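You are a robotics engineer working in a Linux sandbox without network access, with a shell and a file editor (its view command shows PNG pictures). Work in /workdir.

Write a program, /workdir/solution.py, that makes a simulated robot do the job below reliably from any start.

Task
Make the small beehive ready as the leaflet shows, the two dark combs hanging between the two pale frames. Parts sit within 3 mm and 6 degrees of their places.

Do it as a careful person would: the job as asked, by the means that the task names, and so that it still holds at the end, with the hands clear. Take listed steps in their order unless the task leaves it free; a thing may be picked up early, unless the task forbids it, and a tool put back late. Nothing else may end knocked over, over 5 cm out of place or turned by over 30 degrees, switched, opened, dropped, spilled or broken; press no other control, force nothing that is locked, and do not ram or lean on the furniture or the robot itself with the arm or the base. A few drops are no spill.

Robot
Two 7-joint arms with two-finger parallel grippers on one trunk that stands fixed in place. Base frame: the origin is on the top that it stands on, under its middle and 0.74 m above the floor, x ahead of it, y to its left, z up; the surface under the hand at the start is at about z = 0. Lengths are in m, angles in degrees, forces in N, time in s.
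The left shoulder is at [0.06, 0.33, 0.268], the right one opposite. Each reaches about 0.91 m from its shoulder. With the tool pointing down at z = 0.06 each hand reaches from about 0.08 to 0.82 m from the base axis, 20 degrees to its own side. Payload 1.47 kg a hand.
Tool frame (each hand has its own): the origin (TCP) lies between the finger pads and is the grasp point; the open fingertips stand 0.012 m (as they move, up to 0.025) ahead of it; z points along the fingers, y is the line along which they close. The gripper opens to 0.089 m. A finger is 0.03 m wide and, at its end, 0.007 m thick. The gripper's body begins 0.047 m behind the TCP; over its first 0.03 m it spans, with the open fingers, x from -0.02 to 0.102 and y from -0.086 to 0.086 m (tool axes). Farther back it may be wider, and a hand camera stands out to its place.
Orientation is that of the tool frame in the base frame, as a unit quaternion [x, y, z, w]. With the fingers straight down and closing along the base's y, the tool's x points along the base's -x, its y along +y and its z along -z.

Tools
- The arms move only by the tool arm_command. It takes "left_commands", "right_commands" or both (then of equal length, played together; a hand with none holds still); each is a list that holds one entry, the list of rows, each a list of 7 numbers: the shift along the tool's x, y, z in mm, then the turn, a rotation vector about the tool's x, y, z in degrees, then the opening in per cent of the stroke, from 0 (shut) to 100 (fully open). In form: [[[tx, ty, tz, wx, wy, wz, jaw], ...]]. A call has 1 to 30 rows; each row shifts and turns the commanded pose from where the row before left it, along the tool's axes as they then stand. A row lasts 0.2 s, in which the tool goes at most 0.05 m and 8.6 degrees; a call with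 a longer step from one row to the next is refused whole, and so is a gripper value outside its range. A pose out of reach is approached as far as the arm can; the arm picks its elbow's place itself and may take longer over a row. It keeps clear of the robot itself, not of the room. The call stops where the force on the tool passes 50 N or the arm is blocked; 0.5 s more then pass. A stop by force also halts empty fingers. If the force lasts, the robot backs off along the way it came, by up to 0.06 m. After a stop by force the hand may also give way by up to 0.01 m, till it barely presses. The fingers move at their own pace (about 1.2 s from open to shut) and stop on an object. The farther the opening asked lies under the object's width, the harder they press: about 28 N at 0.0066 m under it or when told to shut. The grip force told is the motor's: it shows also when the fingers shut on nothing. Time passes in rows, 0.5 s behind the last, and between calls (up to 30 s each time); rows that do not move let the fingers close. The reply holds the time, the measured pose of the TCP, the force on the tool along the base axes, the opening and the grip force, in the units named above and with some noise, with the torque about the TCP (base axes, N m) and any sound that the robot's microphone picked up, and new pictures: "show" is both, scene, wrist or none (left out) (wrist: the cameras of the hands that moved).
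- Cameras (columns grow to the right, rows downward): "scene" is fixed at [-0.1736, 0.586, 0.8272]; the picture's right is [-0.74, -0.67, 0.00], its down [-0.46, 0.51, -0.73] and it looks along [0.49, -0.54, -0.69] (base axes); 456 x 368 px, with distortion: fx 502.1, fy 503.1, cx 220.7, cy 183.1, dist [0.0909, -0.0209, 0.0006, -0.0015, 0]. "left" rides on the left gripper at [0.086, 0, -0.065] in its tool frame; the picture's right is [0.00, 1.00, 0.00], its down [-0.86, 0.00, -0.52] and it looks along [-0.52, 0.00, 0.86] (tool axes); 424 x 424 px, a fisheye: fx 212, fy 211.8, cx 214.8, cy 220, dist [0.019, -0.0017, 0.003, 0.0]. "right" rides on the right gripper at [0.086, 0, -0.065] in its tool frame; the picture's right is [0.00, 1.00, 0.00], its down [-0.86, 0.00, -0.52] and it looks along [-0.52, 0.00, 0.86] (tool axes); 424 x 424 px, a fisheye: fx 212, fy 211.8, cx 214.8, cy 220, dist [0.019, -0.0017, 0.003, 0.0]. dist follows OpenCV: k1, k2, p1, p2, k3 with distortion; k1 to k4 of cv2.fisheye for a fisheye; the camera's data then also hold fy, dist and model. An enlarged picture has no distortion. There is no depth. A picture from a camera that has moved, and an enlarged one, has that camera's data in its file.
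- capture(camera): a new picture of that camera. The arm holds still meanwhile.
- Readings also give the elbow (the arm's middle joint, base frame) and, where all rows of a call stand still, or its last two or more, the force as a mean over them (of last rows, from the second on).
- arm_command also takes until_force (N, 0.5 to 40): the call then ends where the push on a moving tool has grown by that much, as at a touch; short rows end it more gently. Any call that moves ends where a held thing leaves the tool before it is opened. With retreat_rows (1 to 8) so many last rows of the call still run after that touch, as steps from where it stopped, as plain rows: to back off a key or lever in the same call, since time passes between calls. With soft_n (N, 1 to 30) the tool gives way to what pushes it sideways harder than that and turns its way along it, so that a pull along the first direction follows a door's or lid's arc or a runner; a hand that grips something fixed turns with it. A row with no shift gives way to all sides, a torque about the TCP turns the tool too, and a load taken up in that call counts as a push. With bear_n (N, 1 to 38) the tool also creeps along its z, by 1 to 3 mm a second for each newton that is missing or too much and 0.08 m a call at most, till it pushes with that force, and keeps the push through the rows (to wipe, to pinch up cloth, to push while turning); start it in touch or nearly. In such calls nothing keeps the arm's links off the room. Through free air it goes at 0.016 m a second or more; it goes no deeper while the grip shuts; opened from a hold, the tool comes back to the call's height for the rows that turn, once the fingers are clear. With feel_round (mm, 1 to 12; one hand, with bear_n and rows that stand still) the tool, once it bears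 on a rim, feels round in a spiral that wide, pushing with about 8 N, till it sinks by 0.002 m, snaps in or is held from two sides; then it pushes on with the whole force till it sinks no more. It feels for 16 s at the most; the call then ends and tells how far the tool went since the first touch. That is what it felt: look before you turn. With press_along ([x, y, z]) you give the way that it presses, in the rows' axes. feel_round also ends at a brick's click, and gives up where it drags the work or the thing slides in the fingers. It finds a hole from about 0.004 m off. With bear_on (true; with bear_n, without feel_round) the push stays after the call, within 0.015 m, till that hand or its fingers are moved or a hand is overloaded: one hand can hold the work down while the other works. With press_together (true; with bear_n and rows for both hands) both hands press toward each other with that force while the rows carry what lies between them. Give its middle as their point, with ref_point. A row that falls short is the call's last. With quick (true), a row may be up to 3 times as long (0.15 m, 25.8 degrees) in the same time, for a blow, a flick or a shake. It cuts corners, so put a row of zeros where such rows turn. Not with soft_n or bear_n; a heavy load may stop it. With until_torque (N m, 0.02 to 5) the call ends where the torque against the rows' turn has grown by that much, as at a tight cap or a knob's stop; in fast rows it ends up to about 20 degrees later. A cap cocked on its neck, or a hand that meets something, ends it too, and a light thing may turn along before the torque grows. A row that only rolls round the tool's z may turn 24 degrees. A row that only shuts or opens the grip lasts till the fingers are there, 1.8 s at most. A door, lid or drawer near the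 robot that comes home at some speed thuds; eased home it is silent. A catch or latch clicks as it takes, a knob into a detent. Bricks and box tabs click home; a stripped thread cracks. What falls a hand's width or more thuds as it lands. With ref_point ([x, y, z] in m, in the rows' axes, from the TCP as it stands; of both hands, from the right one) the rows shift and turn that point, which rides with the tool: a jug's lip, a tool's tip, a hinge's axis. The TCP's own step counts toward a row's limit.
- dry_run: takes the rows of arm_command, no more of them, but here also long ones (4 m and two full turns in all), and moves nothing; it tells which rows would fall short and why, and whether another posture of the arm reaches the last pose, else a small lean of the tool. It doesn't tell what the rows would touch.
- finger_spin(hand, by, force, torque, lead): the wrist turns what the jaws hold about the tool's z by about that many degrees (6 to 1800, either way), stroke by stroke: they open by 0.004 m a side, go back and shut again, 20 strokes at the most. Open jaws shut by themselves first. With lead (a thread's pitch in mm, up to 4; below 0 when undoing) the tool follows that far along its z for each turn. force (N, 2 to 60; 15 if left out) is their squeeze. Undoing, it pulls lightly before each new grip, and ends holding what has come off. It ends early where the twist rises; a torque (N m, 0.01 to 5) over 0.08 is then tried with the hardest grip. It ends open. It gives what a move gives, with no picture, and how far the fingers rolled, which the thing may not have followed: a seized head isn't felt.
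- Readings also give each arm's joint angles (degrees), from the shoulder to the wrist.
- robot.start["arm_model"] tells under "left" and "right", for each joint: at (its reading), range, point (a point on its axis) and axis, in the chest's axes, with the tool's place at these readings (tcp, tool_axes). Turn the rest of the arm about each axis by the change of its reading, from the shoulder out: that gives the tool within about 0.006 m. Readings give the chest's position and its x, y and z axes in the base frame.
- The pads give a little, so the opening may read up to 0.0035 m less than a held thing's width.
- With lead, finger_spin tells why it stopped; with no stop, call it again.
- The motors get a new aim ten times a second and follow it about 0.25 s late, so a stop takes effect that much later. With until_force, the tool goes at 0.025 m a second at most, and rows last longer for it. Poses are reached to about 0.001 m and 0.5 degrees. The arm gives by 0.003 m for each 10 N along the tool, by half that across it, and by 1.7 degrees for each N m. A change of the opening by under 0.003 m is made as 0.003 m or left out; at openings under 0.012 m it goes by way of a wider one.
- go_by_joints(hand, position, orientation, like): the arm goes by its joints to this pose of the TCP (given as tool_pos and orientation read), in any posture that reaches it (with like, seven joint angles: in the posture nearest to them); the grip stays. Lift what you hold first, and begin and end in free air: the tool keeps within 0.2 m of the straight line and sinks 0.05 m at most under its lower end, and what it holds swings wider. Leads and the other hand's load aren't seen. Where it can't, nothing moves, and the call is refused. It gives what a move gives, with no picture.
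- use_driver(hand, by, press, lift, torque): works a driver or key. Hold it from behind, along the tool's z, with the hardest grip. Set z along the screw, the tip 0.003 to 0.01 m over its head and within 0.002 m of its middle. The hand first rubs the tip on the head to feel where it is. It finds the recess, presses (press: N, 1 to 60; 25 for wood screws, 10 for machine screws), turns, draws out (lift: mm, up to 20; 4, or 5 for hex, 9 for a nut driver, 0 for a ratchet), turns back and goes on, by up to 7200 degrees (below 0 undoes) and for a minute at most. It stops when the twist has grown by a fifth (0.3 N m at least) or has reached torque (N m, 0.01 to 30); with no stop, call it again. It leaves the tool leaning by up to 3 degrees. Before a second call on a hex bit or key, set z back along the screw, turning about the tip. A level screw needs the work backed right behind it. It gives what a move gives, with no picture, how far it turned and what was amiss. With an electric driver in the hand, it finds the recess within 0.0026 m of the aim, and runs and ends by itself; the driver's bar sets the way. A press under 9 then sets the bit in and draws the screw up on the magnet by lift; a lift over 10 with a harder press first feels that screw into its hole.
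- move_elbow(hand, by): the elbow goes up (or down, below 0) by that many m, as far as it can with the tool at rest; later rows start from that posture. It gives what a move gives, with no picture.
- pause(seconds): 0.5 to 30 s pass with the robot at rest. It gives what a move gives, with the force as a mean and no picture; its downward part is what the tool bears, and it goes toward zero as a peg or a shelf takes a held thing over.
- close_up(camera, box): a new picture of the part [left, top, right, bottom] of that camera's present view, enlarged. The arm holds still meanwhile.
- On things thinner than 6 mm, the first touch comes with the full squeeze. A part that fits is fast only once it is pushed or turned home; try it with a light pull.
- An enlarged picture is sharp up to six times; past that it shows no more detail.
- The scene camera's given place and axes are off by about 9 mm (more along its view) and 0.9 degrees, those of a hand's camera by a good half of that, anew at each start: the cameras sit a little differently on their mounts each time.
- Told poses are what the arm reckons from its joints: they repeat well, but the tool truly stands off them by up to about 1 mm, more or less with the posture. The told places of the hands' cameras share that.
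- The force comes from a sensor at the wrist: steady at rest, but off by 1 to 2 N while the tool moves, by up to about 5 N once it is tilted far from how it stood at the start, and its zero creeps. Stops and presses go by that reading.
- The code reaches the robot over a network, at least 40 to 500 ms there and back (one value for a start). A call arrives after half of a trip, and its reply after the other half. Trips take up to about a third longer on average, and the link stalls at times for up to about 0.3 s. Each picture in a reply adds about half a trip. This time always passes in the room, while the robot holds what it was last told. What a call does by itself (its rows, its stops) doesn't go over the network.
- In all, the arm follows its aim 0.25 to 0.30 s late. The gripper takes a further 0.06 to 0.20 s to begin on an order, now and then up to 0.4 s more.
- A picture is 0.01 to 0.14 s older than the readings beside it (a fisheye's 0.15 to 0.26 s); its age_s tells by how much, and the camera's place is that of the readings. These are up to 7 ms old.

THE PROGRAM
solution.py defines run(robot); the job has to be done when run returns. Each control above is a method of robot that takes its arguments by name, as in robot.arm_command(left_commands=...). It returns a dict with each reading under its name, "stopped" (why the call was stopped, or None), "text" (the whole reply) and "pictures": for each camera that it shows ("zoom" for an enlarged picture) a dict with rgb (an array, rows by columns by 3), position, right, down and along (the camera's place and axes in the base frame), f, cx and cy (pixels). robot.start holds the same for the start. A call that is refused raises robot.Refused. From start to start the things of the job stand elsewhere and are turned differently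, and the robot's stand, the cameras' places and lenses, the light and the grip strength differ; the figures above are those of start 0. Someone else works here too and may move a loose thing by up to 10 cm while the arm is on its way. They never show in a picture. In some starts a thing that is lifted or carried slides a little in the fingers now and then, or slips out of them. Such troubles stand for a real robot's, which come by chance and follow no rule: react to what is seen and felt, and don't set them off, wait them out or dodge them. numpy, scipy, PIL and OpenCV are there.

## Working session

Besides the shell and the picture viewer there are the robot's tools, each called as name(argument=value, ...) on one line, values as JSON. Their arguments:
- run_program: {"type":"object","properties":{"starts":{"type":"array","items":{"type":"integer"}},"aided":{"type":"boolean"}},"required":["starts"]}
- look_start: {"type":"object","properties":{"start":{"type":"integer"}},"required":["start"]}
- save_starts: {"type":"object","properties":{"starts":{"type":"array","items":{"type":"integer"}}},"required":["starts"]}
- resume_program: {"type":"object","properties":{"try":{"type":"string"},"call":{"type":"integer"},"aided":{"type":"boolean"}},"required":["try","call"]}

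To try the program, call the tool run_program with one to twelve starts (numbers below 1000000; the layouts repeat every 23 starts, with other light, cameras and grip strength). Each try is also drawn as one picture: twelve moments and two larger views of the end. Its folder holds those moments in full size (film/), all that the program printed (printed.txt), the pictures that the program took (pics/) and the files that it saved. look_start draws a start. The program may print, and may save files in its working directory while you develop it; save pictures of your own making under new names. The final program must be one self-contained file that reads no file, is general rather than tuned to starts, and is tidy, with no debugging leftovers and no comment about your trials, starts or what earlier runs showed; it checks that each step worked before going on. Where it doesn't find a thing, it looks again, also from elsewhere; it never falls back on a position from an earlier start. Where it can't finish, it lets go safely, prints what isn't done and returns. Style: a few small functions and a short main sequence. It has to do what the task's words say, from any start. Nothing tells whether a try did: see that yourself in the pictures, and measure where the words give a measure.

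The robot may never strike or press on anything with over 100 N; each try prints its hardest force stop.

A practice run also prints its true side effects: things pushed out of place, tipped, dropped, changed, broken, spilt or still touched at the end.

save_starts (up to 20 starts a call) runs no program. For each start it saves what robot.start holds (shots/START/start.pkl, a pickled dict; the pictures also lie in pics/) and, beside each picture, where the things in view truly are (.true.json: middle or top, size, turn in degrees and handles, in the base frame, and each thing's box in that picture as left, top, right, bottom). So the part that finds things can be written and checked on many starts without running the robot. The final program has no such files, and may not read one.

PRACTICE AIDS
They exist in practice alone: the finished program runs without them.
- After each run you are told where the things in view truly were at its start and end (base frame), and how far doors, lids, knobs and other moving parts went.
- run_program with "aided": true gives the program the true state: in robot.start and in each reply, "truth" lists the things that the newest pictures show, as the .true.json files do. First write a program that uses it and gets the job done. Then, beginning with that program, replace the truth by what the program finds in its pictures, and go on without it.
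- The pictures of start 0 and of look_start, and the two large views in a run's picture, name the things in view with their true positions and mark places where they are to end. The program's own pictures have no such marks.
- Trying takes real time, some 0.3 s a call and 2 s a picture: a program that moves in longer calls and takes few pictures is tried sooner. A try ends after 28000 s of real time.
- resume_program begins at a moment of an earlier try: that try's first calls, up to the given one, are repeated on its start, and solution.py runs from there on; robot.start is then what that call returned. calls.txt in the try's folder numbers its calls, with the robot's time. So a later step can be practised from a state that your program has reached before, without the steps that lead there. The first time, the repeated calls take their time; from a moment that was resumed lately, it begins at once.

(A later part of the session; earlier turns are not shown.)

```bash
cd /workdir; cat src/a_geometry.py src/b_models.py
```

```text
"""Assemble the small beehive in the order of its leaflet.

Every thing is a small solid model. It is found by its colours in the hand cameras' pictures
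and then fitted to their edges. Lengths are in mm, angles in degrees, poses are 4 x 4 matrices.
"""
from contextlib import suppress
from functools import cached_property, lru_cache
from itertools import cycle, islice, permutations, product

import cv2
import numpy as np
from scipy.optimize import least_squares
from scipy.spatial import ConvexHull
from scipy.spatial.transform import Rotation

inv = np.linalg.inv
norm = np.linalg.norm


# ---------------------------------------------------------------- geometry

def pose(position=(0, 0, 0), axes=np.eye(3)):
    T = np.tile(np.eye(4), (*np.shape(position)[:-1], 1, 1))
    T[..., :3, :3], T[..., :3, 3] = axes, position
    return T


def shift(x=0, y=0, z=0):
    return pose((x, y, z))


def twist(step):
    """The pose of a shift and a rotation vector."""
    return pose(step[..., :3], Rotation.from_rotvec(step[..., 3:], degrees=True).as_matrix())


def turn(axis, angle):
    return twist(angle * np.eye(6)[3 + "xyz".index(axis)])


def between(A, B):
    """The shift and the rotation vector that lead from A to B, in A's axes."""
    T = inv(A) @ B
    return np.r_[T[:3, 3], Rotation.from_matrix(T[:3, :3]).as_rotvec(degrees=True)]


def wrap(angle, period):
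    return (angle + period / 2) % period - period / 2


def apply(T, points):
    """Points moved by a pose, or by each of several."""
    return np.asarray(points) @ T[..., :3, :3].swapaxes(-1, -2) + (T[:3, 3] if T.ndim == 2 else T[:, None, :3, 3])


def box(x, y, z, colour=None, edges="tbs", T=np.eye(4)):
    """A block between limits (one number means plus and minus). Of its top, bottom and side
    edges those named show in pictures; colour is that of its top."""
    (x0, x1), (y0, y1) = (sorted(v) if np.ndim(v) else (-v, v) for v in (x, y))
    return np.array([[x0, y0], [x1, y0], [x1, y1], [x0, y1]], float), z, colour, edges, T


def disc(radius, z, colour=None, edges="tbs", x=0, y=0):
    angles = np.linspace(0, 2 * np.pi, 20, endpoint=False)
    return np.c_[np.cos(angles), np.sin(angles)] * radius + (x, y), z, colour, edges, np.eye(4)


class Shape:
    """A set of upright prisms: their planes, and points along their edges. It looks the same
    when turned by period, lies in one of the poses rests, and shows patches from above."""

    def __init__(self, *solids, density=2, period=360, rests=(np.eye(4),), patches=None):
        self.solids, self.period, self.rests, self.patches = solids, period, rests, {}
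        for outline, (_, top), colour, _, _ in patches or solids:
            if colour:
                self.patches.setdefault((colour, top), []).append(outline)
        planes, samples = [], []
        up = np.array([0, 0, 1.0])
        for outline, (z0, z1), _, edges, T in solids:
            R = T[:3, :3]
            low, high = (np.c_[outline, np.full(len(outline), z)] for z in (z0, z1))
            sides = np.roll(low, -1, 0) - low
            normals = np.cross(sides, up) / norm(sides, axis=1)[:, None]
            planes.append(np.r_[np.c_[normals, -(normals * low).sum(1)],
                                [[*up, -z1], [*-up, z0]]] @ inv(T))
            for i, normal in enumerate(normals):
                for kind, first, way, other in (("t", high[i], sides[i], up),
                                                ("b", low[i], sides[i], -up),
                                                ("s", low[i], high[i] - low[i], normals[i - 1])):
                    count = max(1, round(density * np.sqrt(norm(way))))
                    samples += [[*apply(T, first + way * (k + 0.5) / count), *R @ way / norm(way),
                                 *R @ normal, *R @ other, (kind in edges) * norm(way) / count] for k in range(count)]
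        self.first = np.cumsum([0] + [len(p) for p in planes[:-1]])
        self.planes = np.concatenate(planes)
        self.points, self.ways, self.left, self.right, shown = np.hsplit(np.array(samples), [3, 6, 9, 12])
        self.shown = shown[:, 0]    # the length of visible edge that each point stands for
        self.low, self.high = self.points.min(0), self.points.max(0)
        self.middle = (self.low + self.high) / 2
        self.radius = norm(self.high - self.middle)

    @cached_property
    def skin(self):
        """Some points just under the surface."""
        points = np.random.default_rng(0).uniform(self.low, self.high, (20000, 3))
        return points[abs(self.distance(points) + 1.5) < 1][:80]

    def heights(self, points):
        return points @ self.planes[:, :3].T + self.planes[:, 3]

    def distance(self, points):
        """About how far each point lies outside."""
        return np.maximum.reduceat(self.heights(points), self.first, axis=1).min(1)

    def hides(self, eye, points):
        """How much of the way from each point to the eye lies behind the shape's front."""
        here, there = self.heights(points) + 0.2, self.heights(eye) + 0.2
        part = here / (here - there + 1e-9)
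        enter = np.maximum.reduceat(np.where(here > there, part, 0), self.first, axis=1)
        leave = np.minimum.reduceat(np.where(here <= there, part, 1), self.first, axis=1)
        return (leave * (np.maximum(enter, 0) < leave)).max(1, initial=0)

    def facing(self, eyes, which=slice(None)):
        """Whether edge points face each eye; of round sides only the outline does."""
        left, right = (eyes @ n[which].T > (self.points * n)[which].sum(1) for n in (self.left, self.right))
        sharp = (self.left * self.right)[which].sum(1) < 0.5
        return (self.shown[which] > 0) & np.where(sharp, left | right, left != right)


class Thing:
    """A shape at a pose. It moves with its carrier, if it has one."""

    def __init__(self, name, shape, local=None, carrier=None):
        self.name, self.shape, self.local, self.carrier = name, shape, local, carrier

    @property
    def T(self):
        return self.carrier.T @ self.local if self.carrier else self.local

    @T.setter
    def T(self, T):
        self.local = inv(self.carrier.T) @ T if self.carrier else T

    @property
    def known(self):
        return self.local is not None and getattr(self.carrier, "known", True)

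    def rest_on(self, carrier):
        T, self.carrier = self.T, carrier
        self.T = T

    @property
    def middle(self):
        return apply(self.T, self.shape.middle)

    @property
    def points(self):
        return apply(self.T, self.shape.points)

    def hides(self, eye, points):
        back = inv(self.T)
        return self.shape.hides(apply(back, eye), apply(back, points))

    def distance(self, points):
        return self.shape.distance(apply(inv(self.T), points))

    def distance_to_box(self, points):
        local = apply(inv(self.T), points)
        return np.maximum(local - self.shape.high, self.shape.low - local).max(1)

# ---------------------------------------------------------------- the things

SIDES = (1, -1)
ROUND = 18      # the period of round things
FRAME_PLACES = (23, -13, -49, -85)
HOLDER_PLACES = (100, 60, 20, -20)

HIVE = Shape(
    *[solid for s in SIDES for solid in (
        box(123, (s * 62.2, s * 68), (12.5, 120), "green"),
        box((s * 117.3, s * 123), 62.2, (12.5, 120), "green"),
        box((s * 107.2, s * 117.3), 58.1, (12, 112)),
        box(117.3, (s * 58.1, s * 62.2), (12, 112)),
        box(107.2, (s * 52.2, s * 58.1), (12, 100.5)),
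        *[box(x, (s * 52.3, s * 57.7), (100.5, 106.8))
          for x in ((33.3, 107), (-2.7, 12.5), (-38.7, -23.5), (-74.7, -59.5), (-107, -95.5))],
        *[box(x, (s * 46.5, s * 52.2), (12, 99.5)) for x in ((39.9, 44.7), (51.3, 56.1))],
        box((-40 + s * 26.3, -40 + s * 32), (-76.5, -68), (11.5, 49.5)),
        box((-40 + s * 19.1, -40 + s * 26.3), (-76.5, -73.7), (11.5, 49.5)))],
    box(123, 68, (0, 12.5), edges="s"),
    box((-80, 0), (-97, -68), (0, 11.5)), density=1.5)

HOLDER = Shape(
    box(120, 63.7, (0, 12)),
    *[solid for s in SIDES for solid in (
        box((-44, 120), (s * 50.5, s * 62), (86, 96)),
        *[box((x - 5, x + 5), (s * 50.5, s * 62), (12, 86), edges="") for x in (-39, 115)],
        *[box((x - 3, x + 3), (s * 50.5, s * 63), (96, 101), edges="") for x in (-40, 0, 40, 80)],
        *[box((x + s * 3.6, x + s * 8.3), 19.7, (12, 34)) for x in (-104.8, -67.5)])], density=1.5)
COMB, FOUNDATION = (
    Shape(box(8.9, 56.6, (78.6, 88)), box(7.8, 41, (0, 7)), *[box(7.8, (s * 41, s * 48), (0, 78.6)) for s in SIDES],
          box(wax, 41, (7, 78.6)), period=180) for wax in (9.9, 1))
EXCLUDER = Shape(box(2.4, 43.3, (0, 98.3), "metal", "t"),
                 *[box(2.4, (s * 43.8, s * 51), (0, 98.3)) for s in SIDES], period=180)
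TROUGH = Shape(
    *[solid for s in SIDES for solid in (
        box((s * 20.7, s * 23.4), 50, (0, 69.7)),
        box(20.7, (s * 47.3, s * 50), (0, 69.7), edges="t"))],
    box(20.4, 2.4, (2, 96.6)), box(23.4, 50, (0, 2.3), edges="b"),
    period=180, patches=[box(19, (s * 5, s * 45), (0, 66), "shade") for s in SIDES])
FLOAT = Shape(box(18.9, 18.9, (0, 10.3), "cork"), disc(6, (10.3, 89.5)), disc(5, (89.5, 90.5), "cork", "t"),
              period=90)
ON_KNOB = shift(z=5) @ turn("x", 71) @ shift(0, 9, -30)
ON_LEDGE = shift(z=17) @ turn("x", 88) @ shift(z=-30)
SLIDE = Shape(box(24.95, (-3.45, 0), (0, 59.9)), box(6.8, (-17.7, -3.45), (38.6, 58.8)),
              *[box((x - 1.25, x + 1.25), (-3.46, -3.45), (5.2, 23.6)) for x in np.arange(-2.5, 3) * 5.65],
              rests=(ON_KNOB, ON_LEDGE), patches=[box(25, 28, (0, 13), "yellow")])
CROWN = Shape(box(116, 61, (0, 6.65), "pale"), box((9.2, 24.4), 39.6, (6.65, 22.2)),
              disc(14.3, (6.65, 6.66), edges="t", x=81.6), disc(7.9, (6.65, 6.66), edges="t", x=-31.2))
BUNG = Shape(disc(12.1, (0, 6.4)), disc(18.2, (6.4, 18.5)), disc(16.2, (18.5, 20.5), "cork", "t"),
             density=1, period=ROUND)
CAGE = Shape(disc(6.8, (0, 39.7)), disc(12.1, (39.7, 51.9)), disc(10.1, (51.9, 54), "yellow", "t"),
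             density=1, period=ROUND)
ROOF = Shape(box(134.4, 79, (35, 38.3), "metal"), box(133, 78, (0, 35)), box(58.4, 9.5, (38.3, 56.3), "red"),
             period=180)
CAGE_STAND = Shape(box(18, 52, (0, 8), "pale cork"), disc(12, (8, 50), y=-35))
LEAFLET = Shape(
    box(210, (0, 3), (0, 297), T=shift(y=-96) @ turn("x", -27)),
    box(210, (3, 40), (22, 297), edges="", T=shift(y=-96) @ turn("x", -27)),
    box(210, (0, 96), (0, 150), edges=""), density=1.5,
    patches=[box(210, (-96, -90), (0, 6), "paper"),
             *[box((s * 202, s * 210), (z / 2 - 116, z / 2 - 76), (0, z), "paper") for s in SIDES for z in (45, 120)]])
STAND = Shape(*[disc(radius, z, x=60, y=330 * s) for s in SIDES for radius, z in ((64, (0, 180)), (75, (180, 340)))],
              disc(52, (0, 70)), box((-120, 64), 34, (0, 105)), box((-80, 20), 20, (105, 350)), density=0.7)
RESTING_ARM = Shape(disc(110, (150, 640), x=24), density=0.5)     # the room that the other arm keeps from it


def stocked_holder(places, with_excluder):
    """The holder with frames at these places."""
    return Shape(*HOLDER.solids, *[box((-70, -65), 51, (12, 110))] * with_excluder,
                 *[box((x - 9.5, x + 9.5), 57, (96, 106), "comb pale") for x in places],
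                 *[box((x - 4, x + 4), 48, (18, 96), edges="") for x in places], density=1.5)


def fingertip(gap):
    """How far the fingertips stand ahead of the tool's origin."""
    return np.sqrt(55 ** 2 - (gap / 2 - 9) ** 2) - 30


@lru_cache(maxsize=None)
def fingers_shape(gap):
    tip, half = fingertip(gap), gap / 2
    return Shape(*[solid for s in SIDES for solid in (
        box(15, (s * half, s * (half + 7)), (tip - 40, tip)),
        box(8, (s * half, s * (half + 14)), (tip - 42, tip - 9)),
        box(15, (s * half, s * (half + 30)), (-47, tip - 42)),
        box(15, (s * half, s * (half + 52)), (-75, tip - 58)))], box((-20, 30), 50, (-100, -47)), density=1)


WRIST = Shape(box(37, 50, (-150, -100)), box((-56, -30), 17, (-122, -80)), disc(46, (-300, -150)),
              box((30, 115), 15, (-125, -90)), box((76, 115), 15, (-100, -62)), density=0.8)
```

```bash
cd /workdir; cat src/c_vision.py src/c_vision2.py
```

```text
# ---------------------------------------------------------------- seeing

# Red, green and blue as multiples of the table's, and how much the tint may differ from that.
COLOURS = {
    "green": ((0.62, 0.85, 0.83), (0.45, 0.11, 0.10)),
    "yellow": ((1.37, 1.23, 0.58), (0.35, 0.12, 0.22)),
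    "comb": ((1.37, 0.81, 0.62), (0.30, 0.13, 0.10)),
    "red": ((1.04, 0.51, 0.49), (0.30, 0.18, 0.10)),
    "pale": ((1.45, 1.40, 1.19), (0.17, 0.08, 0.06)),
    "cork": ((1.07, 0.93, 0.72), (0.22, 0.06, 0.07)),
    "metal": ((0.92, 0.99, 1.10), (0.30, 0.05, 0.05)),
    "shade": ((0.41, 0.42, 0.43), (0.30, 0.06, 0.07)),
    "wax": ((1.15, 1.05, 0.66), (0.25, 0.08, 0.10)),
    "brood": ((0.62, 0.42, 0.30), (0.30, 0.12, 0.12)),
    "white": ((1.45, 1.52, 1.62), (0.18, 0.04, 0.04)),
    "paper": ((1.20, 1.23, 1.30), (0.30, 0.04, 0.04)),
}
CELL = 3
GRID = np.stack(np.meshgrid(np.arange(-90, 800, CELL), np.arange(-960, 880, CELL), [0],
                            indexing="ij"), -1)[:, :, 0]


def sample(image, pixels):
    return cv2.remap(image, pixels.astype(np.float32), None, cv2.INTER_LINEAR,
                     borderMode=cv2.BORDER_REPLICATE)


def strength_of(slope):
    return np.clip(slope / 0.05 - 0.25, 0, 1)


def direction(across):
    """Which of eight directions is nearest to each of these."""
    return np.rint(np.arctan2(across[:, 1], across[:, 0]) * 8 / np.pi).astype(int) % 8


class Camera:
    """What is learnt of a hand camera: how it truly sits, and how it sees the table."""

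    def __init__(self):
        self.mount, self.table = np.eye(4), None

    def tint(self, rgb):
        """Brightness, red over green and green over blue, as logarithms against the table."""
        logs = np.log((np.minimum(rgb, 255) / self.table + 0.1) / 1.1)
        return np.float32(logs @ [[1 / 3, 1, 0], [1 / 3, -1, 1], [1 / 3, 0, -1]])


class View:
    """One picture, with the hand as it then stood."""

    def __init__(self, picture, camera, hand):
        self.rgb, self.camera, self.hand = picture["rgb"], camera, hand
        axes = np.transpose([picture[k] for k in ("right", "down", "along")])
        self.told = pose(np.multiply(picture["position"], 1000), Rotation.from_matrix(axes).as_matrix())
        self.fisheye = picture["dist"] if picture.get("model") == "fisheye" else None
        self.focal = np.array([picture["f"], picture.get("fy", picture["f"])])
        self.centre = np.array([picture["cx"], picture["cy"]]) - 0.5

    @property
    def T(self):
        return self.told @ self.camera.mount

    def carried(self, hand):
        """The picture as if taken where the hand is now, to measure what the hand holds."""
        self.told, self.hand = hand.T @ inv(self.hand.T) @ self.told, hand
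        return self

    @cached_property
    def tint(self):
        return self.camera.tint(cv2.GaussianBlur(np.float32(self.rgb), (0, 0), 0.7))

    @cached_property
    def ridges(self):
        """The strength of the picture's edges, for each of eight directions."""
        down, right = np.gradient(self.tint * np.float32((1, 1.5, 1.5)), axis=(0, 1))
        pixels, layers = np.indices(self.rgb.shape[:2])[::-1].transpose(1, 2, 0), []
        for angle in np.arange(8) * np.pi / 8:
            way = np.float32([np.cos(angle), np.sin(angle)])
            slope, other = (norm(right * a + down * b, axis=2) for a, b in (way, way[::-1] * (-1, 1)))
            peak = (slope > sample(slope, pixels - way)) & (slope >= sample(slope, pixels + way))
            layers.append(strength_of(slope) * (peak & (other < 0.6 * slope)))
        return np.dstack(layers)

    def nearness(self, blur):
        """How near each pixel is to an edge of each direction."""
        return np.minimum(cv2.GaussianBlur(self.ridges, (0, 0), blur) * 2.5 * blur, 1)

    @lru_cache(maxsize=16)
    def surprise(self, blur):
        """The nearness, less what is usual round there."""
        return self.nearness(blur) - cv2.GaussianBlur(self.nearness(blur), (0, 0), 20) - 0.05

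    def likeness(self, colours, leeway=1):
        """How much each pixel looks like one of the colours named."""
        apart = [(self.tint - self.camera.tint(self.camera.table * ratio)) / spread / leeway
                 for ratio, spread in map(COLOURS.get, colours.split())]
        return np.float32(np.exp(-0.5 * np.square(apart).sum(-1).min(0)))

    def project(self, points):
        local = apply(inv(self.T), points)
        flat, depth = local[..., :2], local[..., 2:]
        if self.fisheye is None:
            return self.centre + self.focal * flat / np.maximum(depth, 1)
        off = norm(flat, axis=-1, keepdims=True) + 1e-9
        angle = np.arctan2(off, depth)
        bent = angle * np.polyval([*self.fisheye[::-1], 1], angle ** 2)
        return self.centre + self.focal * flat * bent / off

    def backdrop(self, things):
        """For each pixel, which thing it should show (0 for none, 1 for the hand) and how far away."""
        size = self.rgb.shape[1::-1]
        flat = (np.dstack(np.meshgrid(*[np.arange(1.5, n, 4) for n in size])) - self.centre) / self.focal
        off = norm(flat, axis=2, keepdims=True) + 1e-9
        angle = np.arctan(off) if self.fisheye is None else off / np.polyval([*self.fisheye[::-1], 1], off ** 2)
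        far = apply(self.T, 2000 * np.dstack([flat / off * np.sin(angle), np.cos(angle)]).reshape(-1, 3))
        hidden = np.array([np.zeros(len(far)), *[thing.hides(self.T[:3, 3], far) for thing in (self.hand, *things)]])
        return [cv2.resize(image.reshape(flat.shape[:2]), size, interpolation=cv2.INTER_NEAREST)
                for image in (np.uint8(hidden.argmax(0)), np.float32(2000 - 2000 * hidden.max(0)))]

    def inside(self, pixels):
        middle = (np.array(self.rgb.shape[1::-1]) - 1) / 2
        inside = (abs(pixels - middle) < middle - 3).all(-1)
        if self.fisheye is not None:
            inside &= norm(pixels - self.centre, axis=-1) < 1.09 * self.focal[0]
        return inside

    def index(self, pixels):
        """The nearest row and column."""
        return tuple(np.rint(pixels[..., 1 - i]).astype(int).clip(0, self.rgb.shape[i] - 1) for i in (0, 1))

    def sees(self, points, depth):
        """Whether points lie in front of the backdrop, and the index of their pixels."""
        pixels = self.project(points)
        index = self.index(pixels)
        return self.inside(pixels) & (norm(points - self.T[:3, 3], axis=1) < depth[index] + 5), index

    def uncovered(self, things):
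        """A mask of the pixels that show neither the hand nor one of these things,
        but for the low ones that other things may lie on or under."""
        mask = np.ones(self.rgb.shape[:2], np.float32)
        for thing in (self.hand, *things):
            for outline, heights, _, _, T in thing.shape.solids:
                if thing.shape not in (HOLDER, BUNG) or heights[1] > 20:
                    ring = np.linspace(outline, np.roll(outline, 1, 0), 4).reshape(-1, 2)
                    points = apply(thing.T @ T, [(*p, z) for p in ring for z in heights])
                    pixels = self.project(points).clip(-2000, 2000).round().astype(np.int32)
                    cv2.fillConvexPoly(mask, cv2.convexHull(pixels), 0)
        return mask


def table_colour(views):
    """The commonest colour in the middle of the work place."""
    points = GRID[50:210:3, 200:440:3]
    pixels = np.concatenate([sample(v.rgb, at)[v.inside(at)] for v in views
                             for at in [v.project(points)]]) + 1.0
    colour = np.median(pixels, axis=0)
    for _ in range(5):
        logs = np.log(pixels / colour)
        apart = abs(logs - 0.8 * logs.mean(1, keepdims=True)).sum(1)
        colour = np.median(pixels[apart < np.median(apart)], axis=0)
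    return colour


def colour_map(views, masks, colour, z):
    """How much each place at this height looks like the colour, over all views."""
    points = GRID + (0, 0, z)
    total, weights = 0, 0.1
    for view, mask in zip(views, masks):
        pixels, rays = view.project(points), view.T[:3, 3] - points
        weight = view.inside(pixels) * sample(mask, pixels) * (rays[..., 2] / norm(rays, axis=-1)) ** 6
        total = total + weight * sample(view.likeness(colour), pixels)
        weights = weights + weight
    return np.float32(total / weights)


def stencil(outlines, yaw, size):
    """A filter that answers to a colour inside the outlines and none of it just round them."""
    image = np.zeros((2 * size + 1,) * 2, np.uint8)
    for outline in outlines:
        cells = outline @ turn("z", yaw)[:2, :2].T / CELL + size
        cv2.fillConvexPoly(image, np.int32(cells[:, ::-1] * 16), 1, shift=4)
    ring = cv2.dilate(image, np.ones((7, 7), np.uint8)) - image
    return np.float32(image / image.sum() - ring / ring.sum())


def suggest(shape, views, known, yaws):
    """The likeliest poses of a shape on the table, by its colour patches, each with its score."""
    masks = [view.uncovered(known) for view in views]
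    maps = [colour_map(views, masks, *patch) for patch in shape.patches]
    size = int(shape.radius * 1.2 / CELL) + 5
    found, best = [], []
    for yaw in yaws:
        score = sum(cv2.filter2D(image, -1, stencil(outlines, yaw, size), borderType=cv2.BORDER_CONSTANT)
                    for image, outlines in zip(maps, shape.patches.values())) / len(maps)
        peaks = np.argwhere((score == cv2.dilate(score, np.ones((9, 9)))) & (score > 0.08))
        found += [(score[i, j], GRID[i, j], yaw) for i, j in peaks]
    for score, place, yaw in sorted(found, key=lambda f: -f[0]):
        if len(best) == 6 or best and score < best[0][0] / 2:
            break
        if all(norm(place - other) > 20 or abs(wrap(yaw - turned, shape.period)) > 45 for _, other, turned in best):
            best.append((score, place, yaw))
    return [(score, shift(*place) @ turn("z", yaw) @ rest) for score, place, yaw in best for rest in shape.rests]


class Trace:
    """A thing's edge points that a view should show, and the picture's edges across them."""

    def __init__(self, thing, view, others):
        self.thing, self.view, shape = thing, view, thing.shape
        eye = view.T[:3, 3]
        seen = np.flatnonzero(shape.facing(apply(inv(thing.T), eye)))
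        seen = seen[view.inside(view.project(apply(thing.T, shape.points[seen])))]
        outside = apply(thing.T, shape.points + 0.3 * (shape.left + shape.right))
        for cover in (thing, view.hand, *others):
            seen = seen[cover.hides(eye, outside[seen]) == 0]
        self.points = shape.points[seen]
        self.pixels = view.project(apply(thing.T, self.points))
        along = view.project(apply(thing.T, self.points + shape.ways[seen])) - self.pixels
        self.along = along / (norm(along, axis=1, keepdims=True) + 1e-9)
        self.across = self.along[:, ::-1] * (-1, 1)

    def offsets(self):
        """How far across its edge each point has come since the trace was made."""
        now = self.view.project(apply(self.thing.T, self.points))
        return ((now - self.pixels) * self.across).sum(1)

    def support(self, poses, weights, blur):
        """For each pose, the weight of the points that then lie near an edge of their direction."""
        used = np.flatnonzero(weights)
        pixels = self.view.index(self.view.project(apply(poses, self.points[used])))
        return self.view.nearness(blur)[(*pixels, direction(self.across[used]))] @ weights[used]

    def edges(self, reach):
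        """Strength and place of the edges along each point's normal, by half pixels."""
        steps = np.arange(-2 * reach - 2, 2 * reach + 3) / 2
        line = self.pixels[:, None] + self.across[:, None] * steps[:, None]
        tint = sum(sample(self.view.tint, line + k * self.along[:, None]) for k in (-1.5, 0, 1.5)) / 3
        slope = norm((tint[:, 2:] - tint[:, :-2]) * (1, 1.5, 1.5), axis=2)
        strength = strength_of(slope[:, 1:-1]) * (slope[:, 1:-1] >= np.maximum(slope[:, :-2], slope[:, 2:]))
        peaks = np.log(slope + 1e-6) + 1.5 * tint[:, 1:-1, 0]     # a logarithm moves edges to their dark side
        before, here, after = peaks[:, :-2], peaks[:, 1:-1], peaks[:, 2:]
        beside = (before - after) / np.minimum(before - 2 * here + after, -1e-6) / 4
        return strength, steps[2:-2] + beside.clip(-1.5, 1.5)


def traces(thing, views, others):
    return [trace for view in views for trace in [Trace(thing, view, others)] if len(trace.points)]


def linearise(place, state, marks):
    """How the marks' offsets change with each entry of the state."""
    columns = []
    for nudge in np.eye(len(state)) * 0.01:
        place(state + nudge)
        columns.append(np.concatenate([mark.offsets() for mark in marks]) / 0.01)
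    place(state)
    return np.array(columns)


def importance(slopes):
    """Weights that sum to one and favour the points which alone fix some part of the pose."""
    leverage = (slopes * np.linalg.solve(slopes @ slopes.T + 30 * np.eye(len(slopes)), slopes)).sum(0)
    return (leverage / leverage.sum() + 1 / len(leverage)) / 2


def search(marks, slopes, moves, effort):
    """The state, within about two units each way, that puts the most points on edges."""
    random = np.random.default_rng(0)
    weights = importance(slopes)
    picks = np.bincount(np.searchsorted(np.cumsum(weights), np.arange(0.002, 1, 0.005)), minlength=len(weights))
    picks = np.split(picks, np.cumsum([len(mark.points) for mark in marks]))
    size = np.percentile(norm(slopes, axis=0), 90)
    states = np.zeros((1, 6))
    for scale, count in ((2.3, 60 * effort), (0.5, effort), (0.2, effort), (0.07, effort)):
        steps = random.uniform(-scale, scale, (count, len(states), 6))
        steps[0] = 0
        states = (states + steps).reshape(-1, 6)
        poses = moves(states)
        score = sum(mark.support(poses, pick, max(1, size * min(scale, 0.6) / 3)) for mark, pick in zip(marks, picks))
        states = states[np.argsort(0.004 * (states ** 2).sum(1) - score / 200)[:25]]
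    return states[0]


def settle(marks, slopes, state, reach, firmness):
    """The step that draws the points to their nearest edges, and the share that then lies on one."""
    strength, places = (np.concatenate(a) for a in zip(*[mark.edges(reach) for mark in marks]))
    best = np.argmax(strength * np.exp(-(places / reach) ** 2), axis=1)
    strength, places = (a[np.arange(len(a)), best] for a in (strength, places))
    step = np.zeros(len(state))
    for _ in range(6):
        weights = strength / (1 + ((step @ slopes - places) / (reach / 4)) ** 2)
        step = np.linalg.solve(slopes * weights @ slopes.T + firmness * np.eye(len(state)),
                               slopes * weights @ places - firmness * state)
    return step, strength * np.exp(-(step @ slopes - places) ** 2) @ importance(slopes)


def fit(thing, views, spread, others=(), axes=None, effort=60, camera=None):
    """Fit the thing's pose, and a camera's mount if given, to the views. The pose may be off by
    spread along and about axes (upright ones through its middle); with no effort to search, by a
    fifth of that. Gives the share of edges met, or nan if too few are in view."""
    start, axes = thing.T, shift(*thing.middle) if axes is None else axes
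    mount = camera and camera.mount
    others = [other for other in others if other is not thing]

    def moves(states):
        return axes @ twist(states[..., :6] * spread) @ inv(axes) @ start

    def place(state):
        thing.T = moves(state)
        if camera:
            camera.mount = mount @ twist(state[6:] * (15, 15, 15, 2.5, 2.5, 2.5))

    state, share = np.zeros(12 if camera else 6), 0
    for reach in [0] * (effort > 0) + [3, 2, 2]:
        marks = traces(thing, views, others)
        if sum(len(mark.points) for mark in marks) < 25:
            return np.nan
        slopes = linearise(place, state, marks)
        if reach:
            step, share = settle(marks, slopes, state, reach, 1 if effort else 25)
        else:
            step = search(marks, slopes, moves, effort)
        state = state + step
        place(state)
    return share


def nearest(views, thing):
    return sorted(views, key=lambda view: norm((view.T - thing.T)[:2, 3]))[:4]


def find(thing, views, known, yaws=None):
    """Look for a thing in views from above. Gives the share of its edges met."""
    step = 5 if thing.shape.radius > 100 else 18
    best = 0, 0, None
    for score, thing.T in suggest(thing.shape, views, known, yaws or range(0, thing.shape.period, step)):
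        share = fit(thing, nearest(views, thing), (5, 5, 3, 0, 0, 0.6 * step), known, effort=20)
        if score * share ** 2 > best[0] and room(thing, known) > -8:
            best = score * share ** 2, share, thing.T
    _, share, thing.T = best
    return share


def calibrate(camera, hive, close, wide):
    """Learn which way round the hive stands, and how a camera sits, so that its views of the hive agree."""
    options, corners = [], hive.shape.points[::50]
    for start in [shift(z=-hive.T[2, 3]) @ hive.T @ turn("z", yaw) for yaw in (0, 180)]:
        shares, seen = 0, []
        for view in close:
            hive.T = start
            shares += np.nan_to_num(fit(hive, [view], (6, 6, 4, 0.4, 0.4, 1), effort=200))
            seen.append(inv(view.T) @ hive.T)
        options.append((shares, start, seen))
    _, start, seen = max(options, key=lambda option: option[0])

    def misses(state):
        camera.mount, hive.T = twist(state[:6]), start @ shift(*state[6:8]) @ turn("z", state[8])
        apart = [apply(view.T @ T, corners) - apply(hive.T, corners) for view, T in zip(close, seen)]
        return np.r_[np.ravel(apart), state[:6] * (0.3, 0.3, 0.3, 4, 4, 4)]

    misses(least_squares(misses, np.zeros(9)).x)
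    return fit(hive, close + wide, (10, 10, 0, 0, 0, 2.5), effort=0, camera=camera)


# ---------------------------------------------------------------- finding what has fallen

LOOKS = {COMB: "comb wax brood", FOUNDATION: "pale cork wax", EXCLUDER: "metal", TROUGH: "white paper shade",
         FLOAT: "cork", BUNG: "cork", SLIDE: "yellow", CAGE: "yellow", CROWN: "pale cork", ROOF: "metal red"}


class Evidence:
    """What views say of a thing that may lie in any way, on anything, within reach of a centre."""

    def __init__(self, shape, views, known, centre, reach):
        self.shape, self.views, self.random, self.pitch = shape, views, np.random.default_rng(0), reach / 40
        self.low = np.maximum(centre - reach, (-np.inf, -np.inf, -2 - 1.5 * self.pitch))
        ranges = map(np.arange, self.low, np.minimum(centre + reach, (np.inf, np.inf, 220)), [self.pitch] * 3)
        grid = np.stack(np.meshgrid(*ranges, indexing="ij"), -1)
        backdrops = [view.backdrop(known) for view in views]
        self.depths, self.points, self.size = [depth for _, depth in backdrops], grid.reshape(-1, 3), grid.shape[:3]
        self.odds = np.mean([self.colour_odds(view, *backdrop) for view, backdrop in zip(views, backdrops)], axis=0)
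        self.odds[self.points[:, 2] < -2] = -3
        for thing in known:
            near = np.flatnonzero(thing.distance_to_box(self.points) < 0)
            self.odds[near[thing.distance(self.points[near]) < -2]] = -3
        self.likely = np.maximum(self.odds + 0.1, 0.001) ** 2 / (0.1 + norm((self.points - centre)[:, :2], axis=1) / reach)
        jutting = np.min([shape.distance(shape.points + side) for side in (shape.left, shape.right)], axis=0) > 0.3
        lengths = np.cumsum(shape.shown * jutting)
        self.rim = np.searchsorted(lengths, self.random.uniform(0, lengths[-1], 250))

    def colour_odds(self, view, behind, depth):
        """How much each point's colour speaks for the thing, against what is known to lie behind it."""
        like = view.likeness(LOOKS[self.shape], (1.6, 1.3, 1.3))
        usual = ((np.bincount(behind.flat, like.flat) + 30) / (np.bincount(behind.flat) + 600)).clip(0.05, 0.55)[behind]
        odds = like * np.log(0.55 / usual) + (1 - like) * np.log(0.45 / (1 - usual))
        seen, pixels = view.sees(self.points, depth)
        return seen * odds[pixels]

    def colours(self, poses):
        cells = np.rint((apply(poses, self.shape.skin) - self.low) / self.pitch).astype(int)
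        return self.odds[np.ravel_multi_index(np.moveaxis(cells, -1, 0), self.size, "clip")].mean(-1)

    def edges(self, poses, blur):
        shape, rim, total = self.shape, self.rim, 0
        points, ahead = (apply(poses, p[rim]) for p in (shape.points, shape.points + shape.ways))
        for view, depth in zip(self.views, self.depths):
            used = np.nonzero(shape.facing(inv(poses)[:, :3] @ view.T[:, 3], rim))
            along = view.project(ahead[used]) - view.project(points[used])
            seen, pixels = view.sees(points[used], depth)
            met = view.surprise(blur)[(*pixels, direction(along[:, ::-1] * (-1, 1)))]
            total = total + np.bincount(used[0], seen * met, len(poses))
        return total / len(self.views) / shape.facing(np.array([500, 400, 600]), rim).sum()

    def ranked(self, poses, blur):
        return np.argsort(-self.colours(poses) - 5 * self.edges(poses, blur))

    def guesses(self, count=100000):
        """Poses drawn where the colours are, more than half of them lying flat on some side."""
        random, shape = self.random, self.shape
        turns = Rotation.random(count, random).as_matrix()
        hull = ConvexHull(shape.points)
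        sides = hull.equations[np.argmin(turns[:, 2] @ hull.equations[:, :3].T, axis=1), :3]
        leaning = np.cross(sides, turns[:, 2]) * (random.random((count, 1)) < 0.6)
        turns = turns @ Rotation.from_rotvec(-leaning * (1 + (leaning ** 2).sum(1, keepdims=True) / 5)).as_matrix()
        places = random.choice(self.points, count, p=self.likely / self.likely.sum())
        poses = pose(places, turns) @ pose(-random.choice(shape.skin, count))
        poses[:, 2, 3] -= np.minimum(apply(poses, shape.points[hull.vertices])[..., 2].min(1), 0)
        return poses[np.argsort(-self.colours(poses))[:count // 5]]

    def best(self):
        """The best few poses, reached from many guesses by ever smaller steps."""
        poses, shape, best = self.guesses(), self.shape, []
        poses = poses[self.ranked(poses, 4)[:600]]
        for scale in np.geomspace(12, 1.5, 14):
            steps = self.random.normal(0, scale, (16, len(poses), 6)) * np.repeat((shape.radius / 100, 1), 3)
            steps[::2, :, 2:5], steps[0] = 0, 0
            middles = pose(apply(poses, [shape.middle])[:, 0])
            tries = twist(steps.reshape(-1, 6)).reshape(16, -1, 4, 4)
            tries = (middles @ tries @ inv(middles) @ poses).reshape(-1, 4, 4)
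            order = self.ranked(tries, 4 if scale > 4 else 1.5)
            firsts = np.sort(np.unique(order % len(poses), return_index=True)[1])
            poses = tries[order[firsts[:int(0.85 * len(poses))]]]
        for T in poses:
            if len(best) < 10 and all(shape.distance(apply(inv(other) @ T, shape.points)).max() > 4 for other in best):
                best.append(T)
        return best


def footing(thing, known):
    """How far a thing's middle lies inside the points that it may rest on."""
    points = thing.points
    near = [other for other in known if other.distance_to_box(points).min() < 4]
    feet = np.concatenate([points[points[:, 2] < 4], *[a.points[b.distance(a.points) < 4]
                                                       for other in near for a, b in permutations((thing, other))]])
    return min(((feet - thing.middle) @ turn("z", yaw)[0, :3]).max(initial=-20) for yaw in range(0, 360, 20))


def hunt(thing, views, known, centre, reach):
    """Look for a thing that may lie in any way, on anything. Gives the share of its edges met."""
    evidence, middle = Evidence(thing.shape, views, known, centre, reach), pose(thing.shape.middle)
    best = -np.inf, 0, None
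    for T, flip in product(evidence.best(), (np.eye(4), *[turn(axis, 180) for axis in "xyz"])):
        thing.T = T @ middle @ flip @ inv(middle)
        share = fit(thing, views, np.repeat((2, 150 / thing.shape.radius), 3), known, effort=40)
        score = (4 * share + evidence.colours(thing.T[None])[0] + 2.7 * evidence.edges(thing.T[None], 1.5)[0]
                 + 0.1 * min(0, room(thing, known) + 2) + 0.06 * min(0, footing(thing, known)))
        if score > best[0]:
            best = score, share, thing.T
    _, share, thing.T = best
    hunt.score = best[0]
    return share
```

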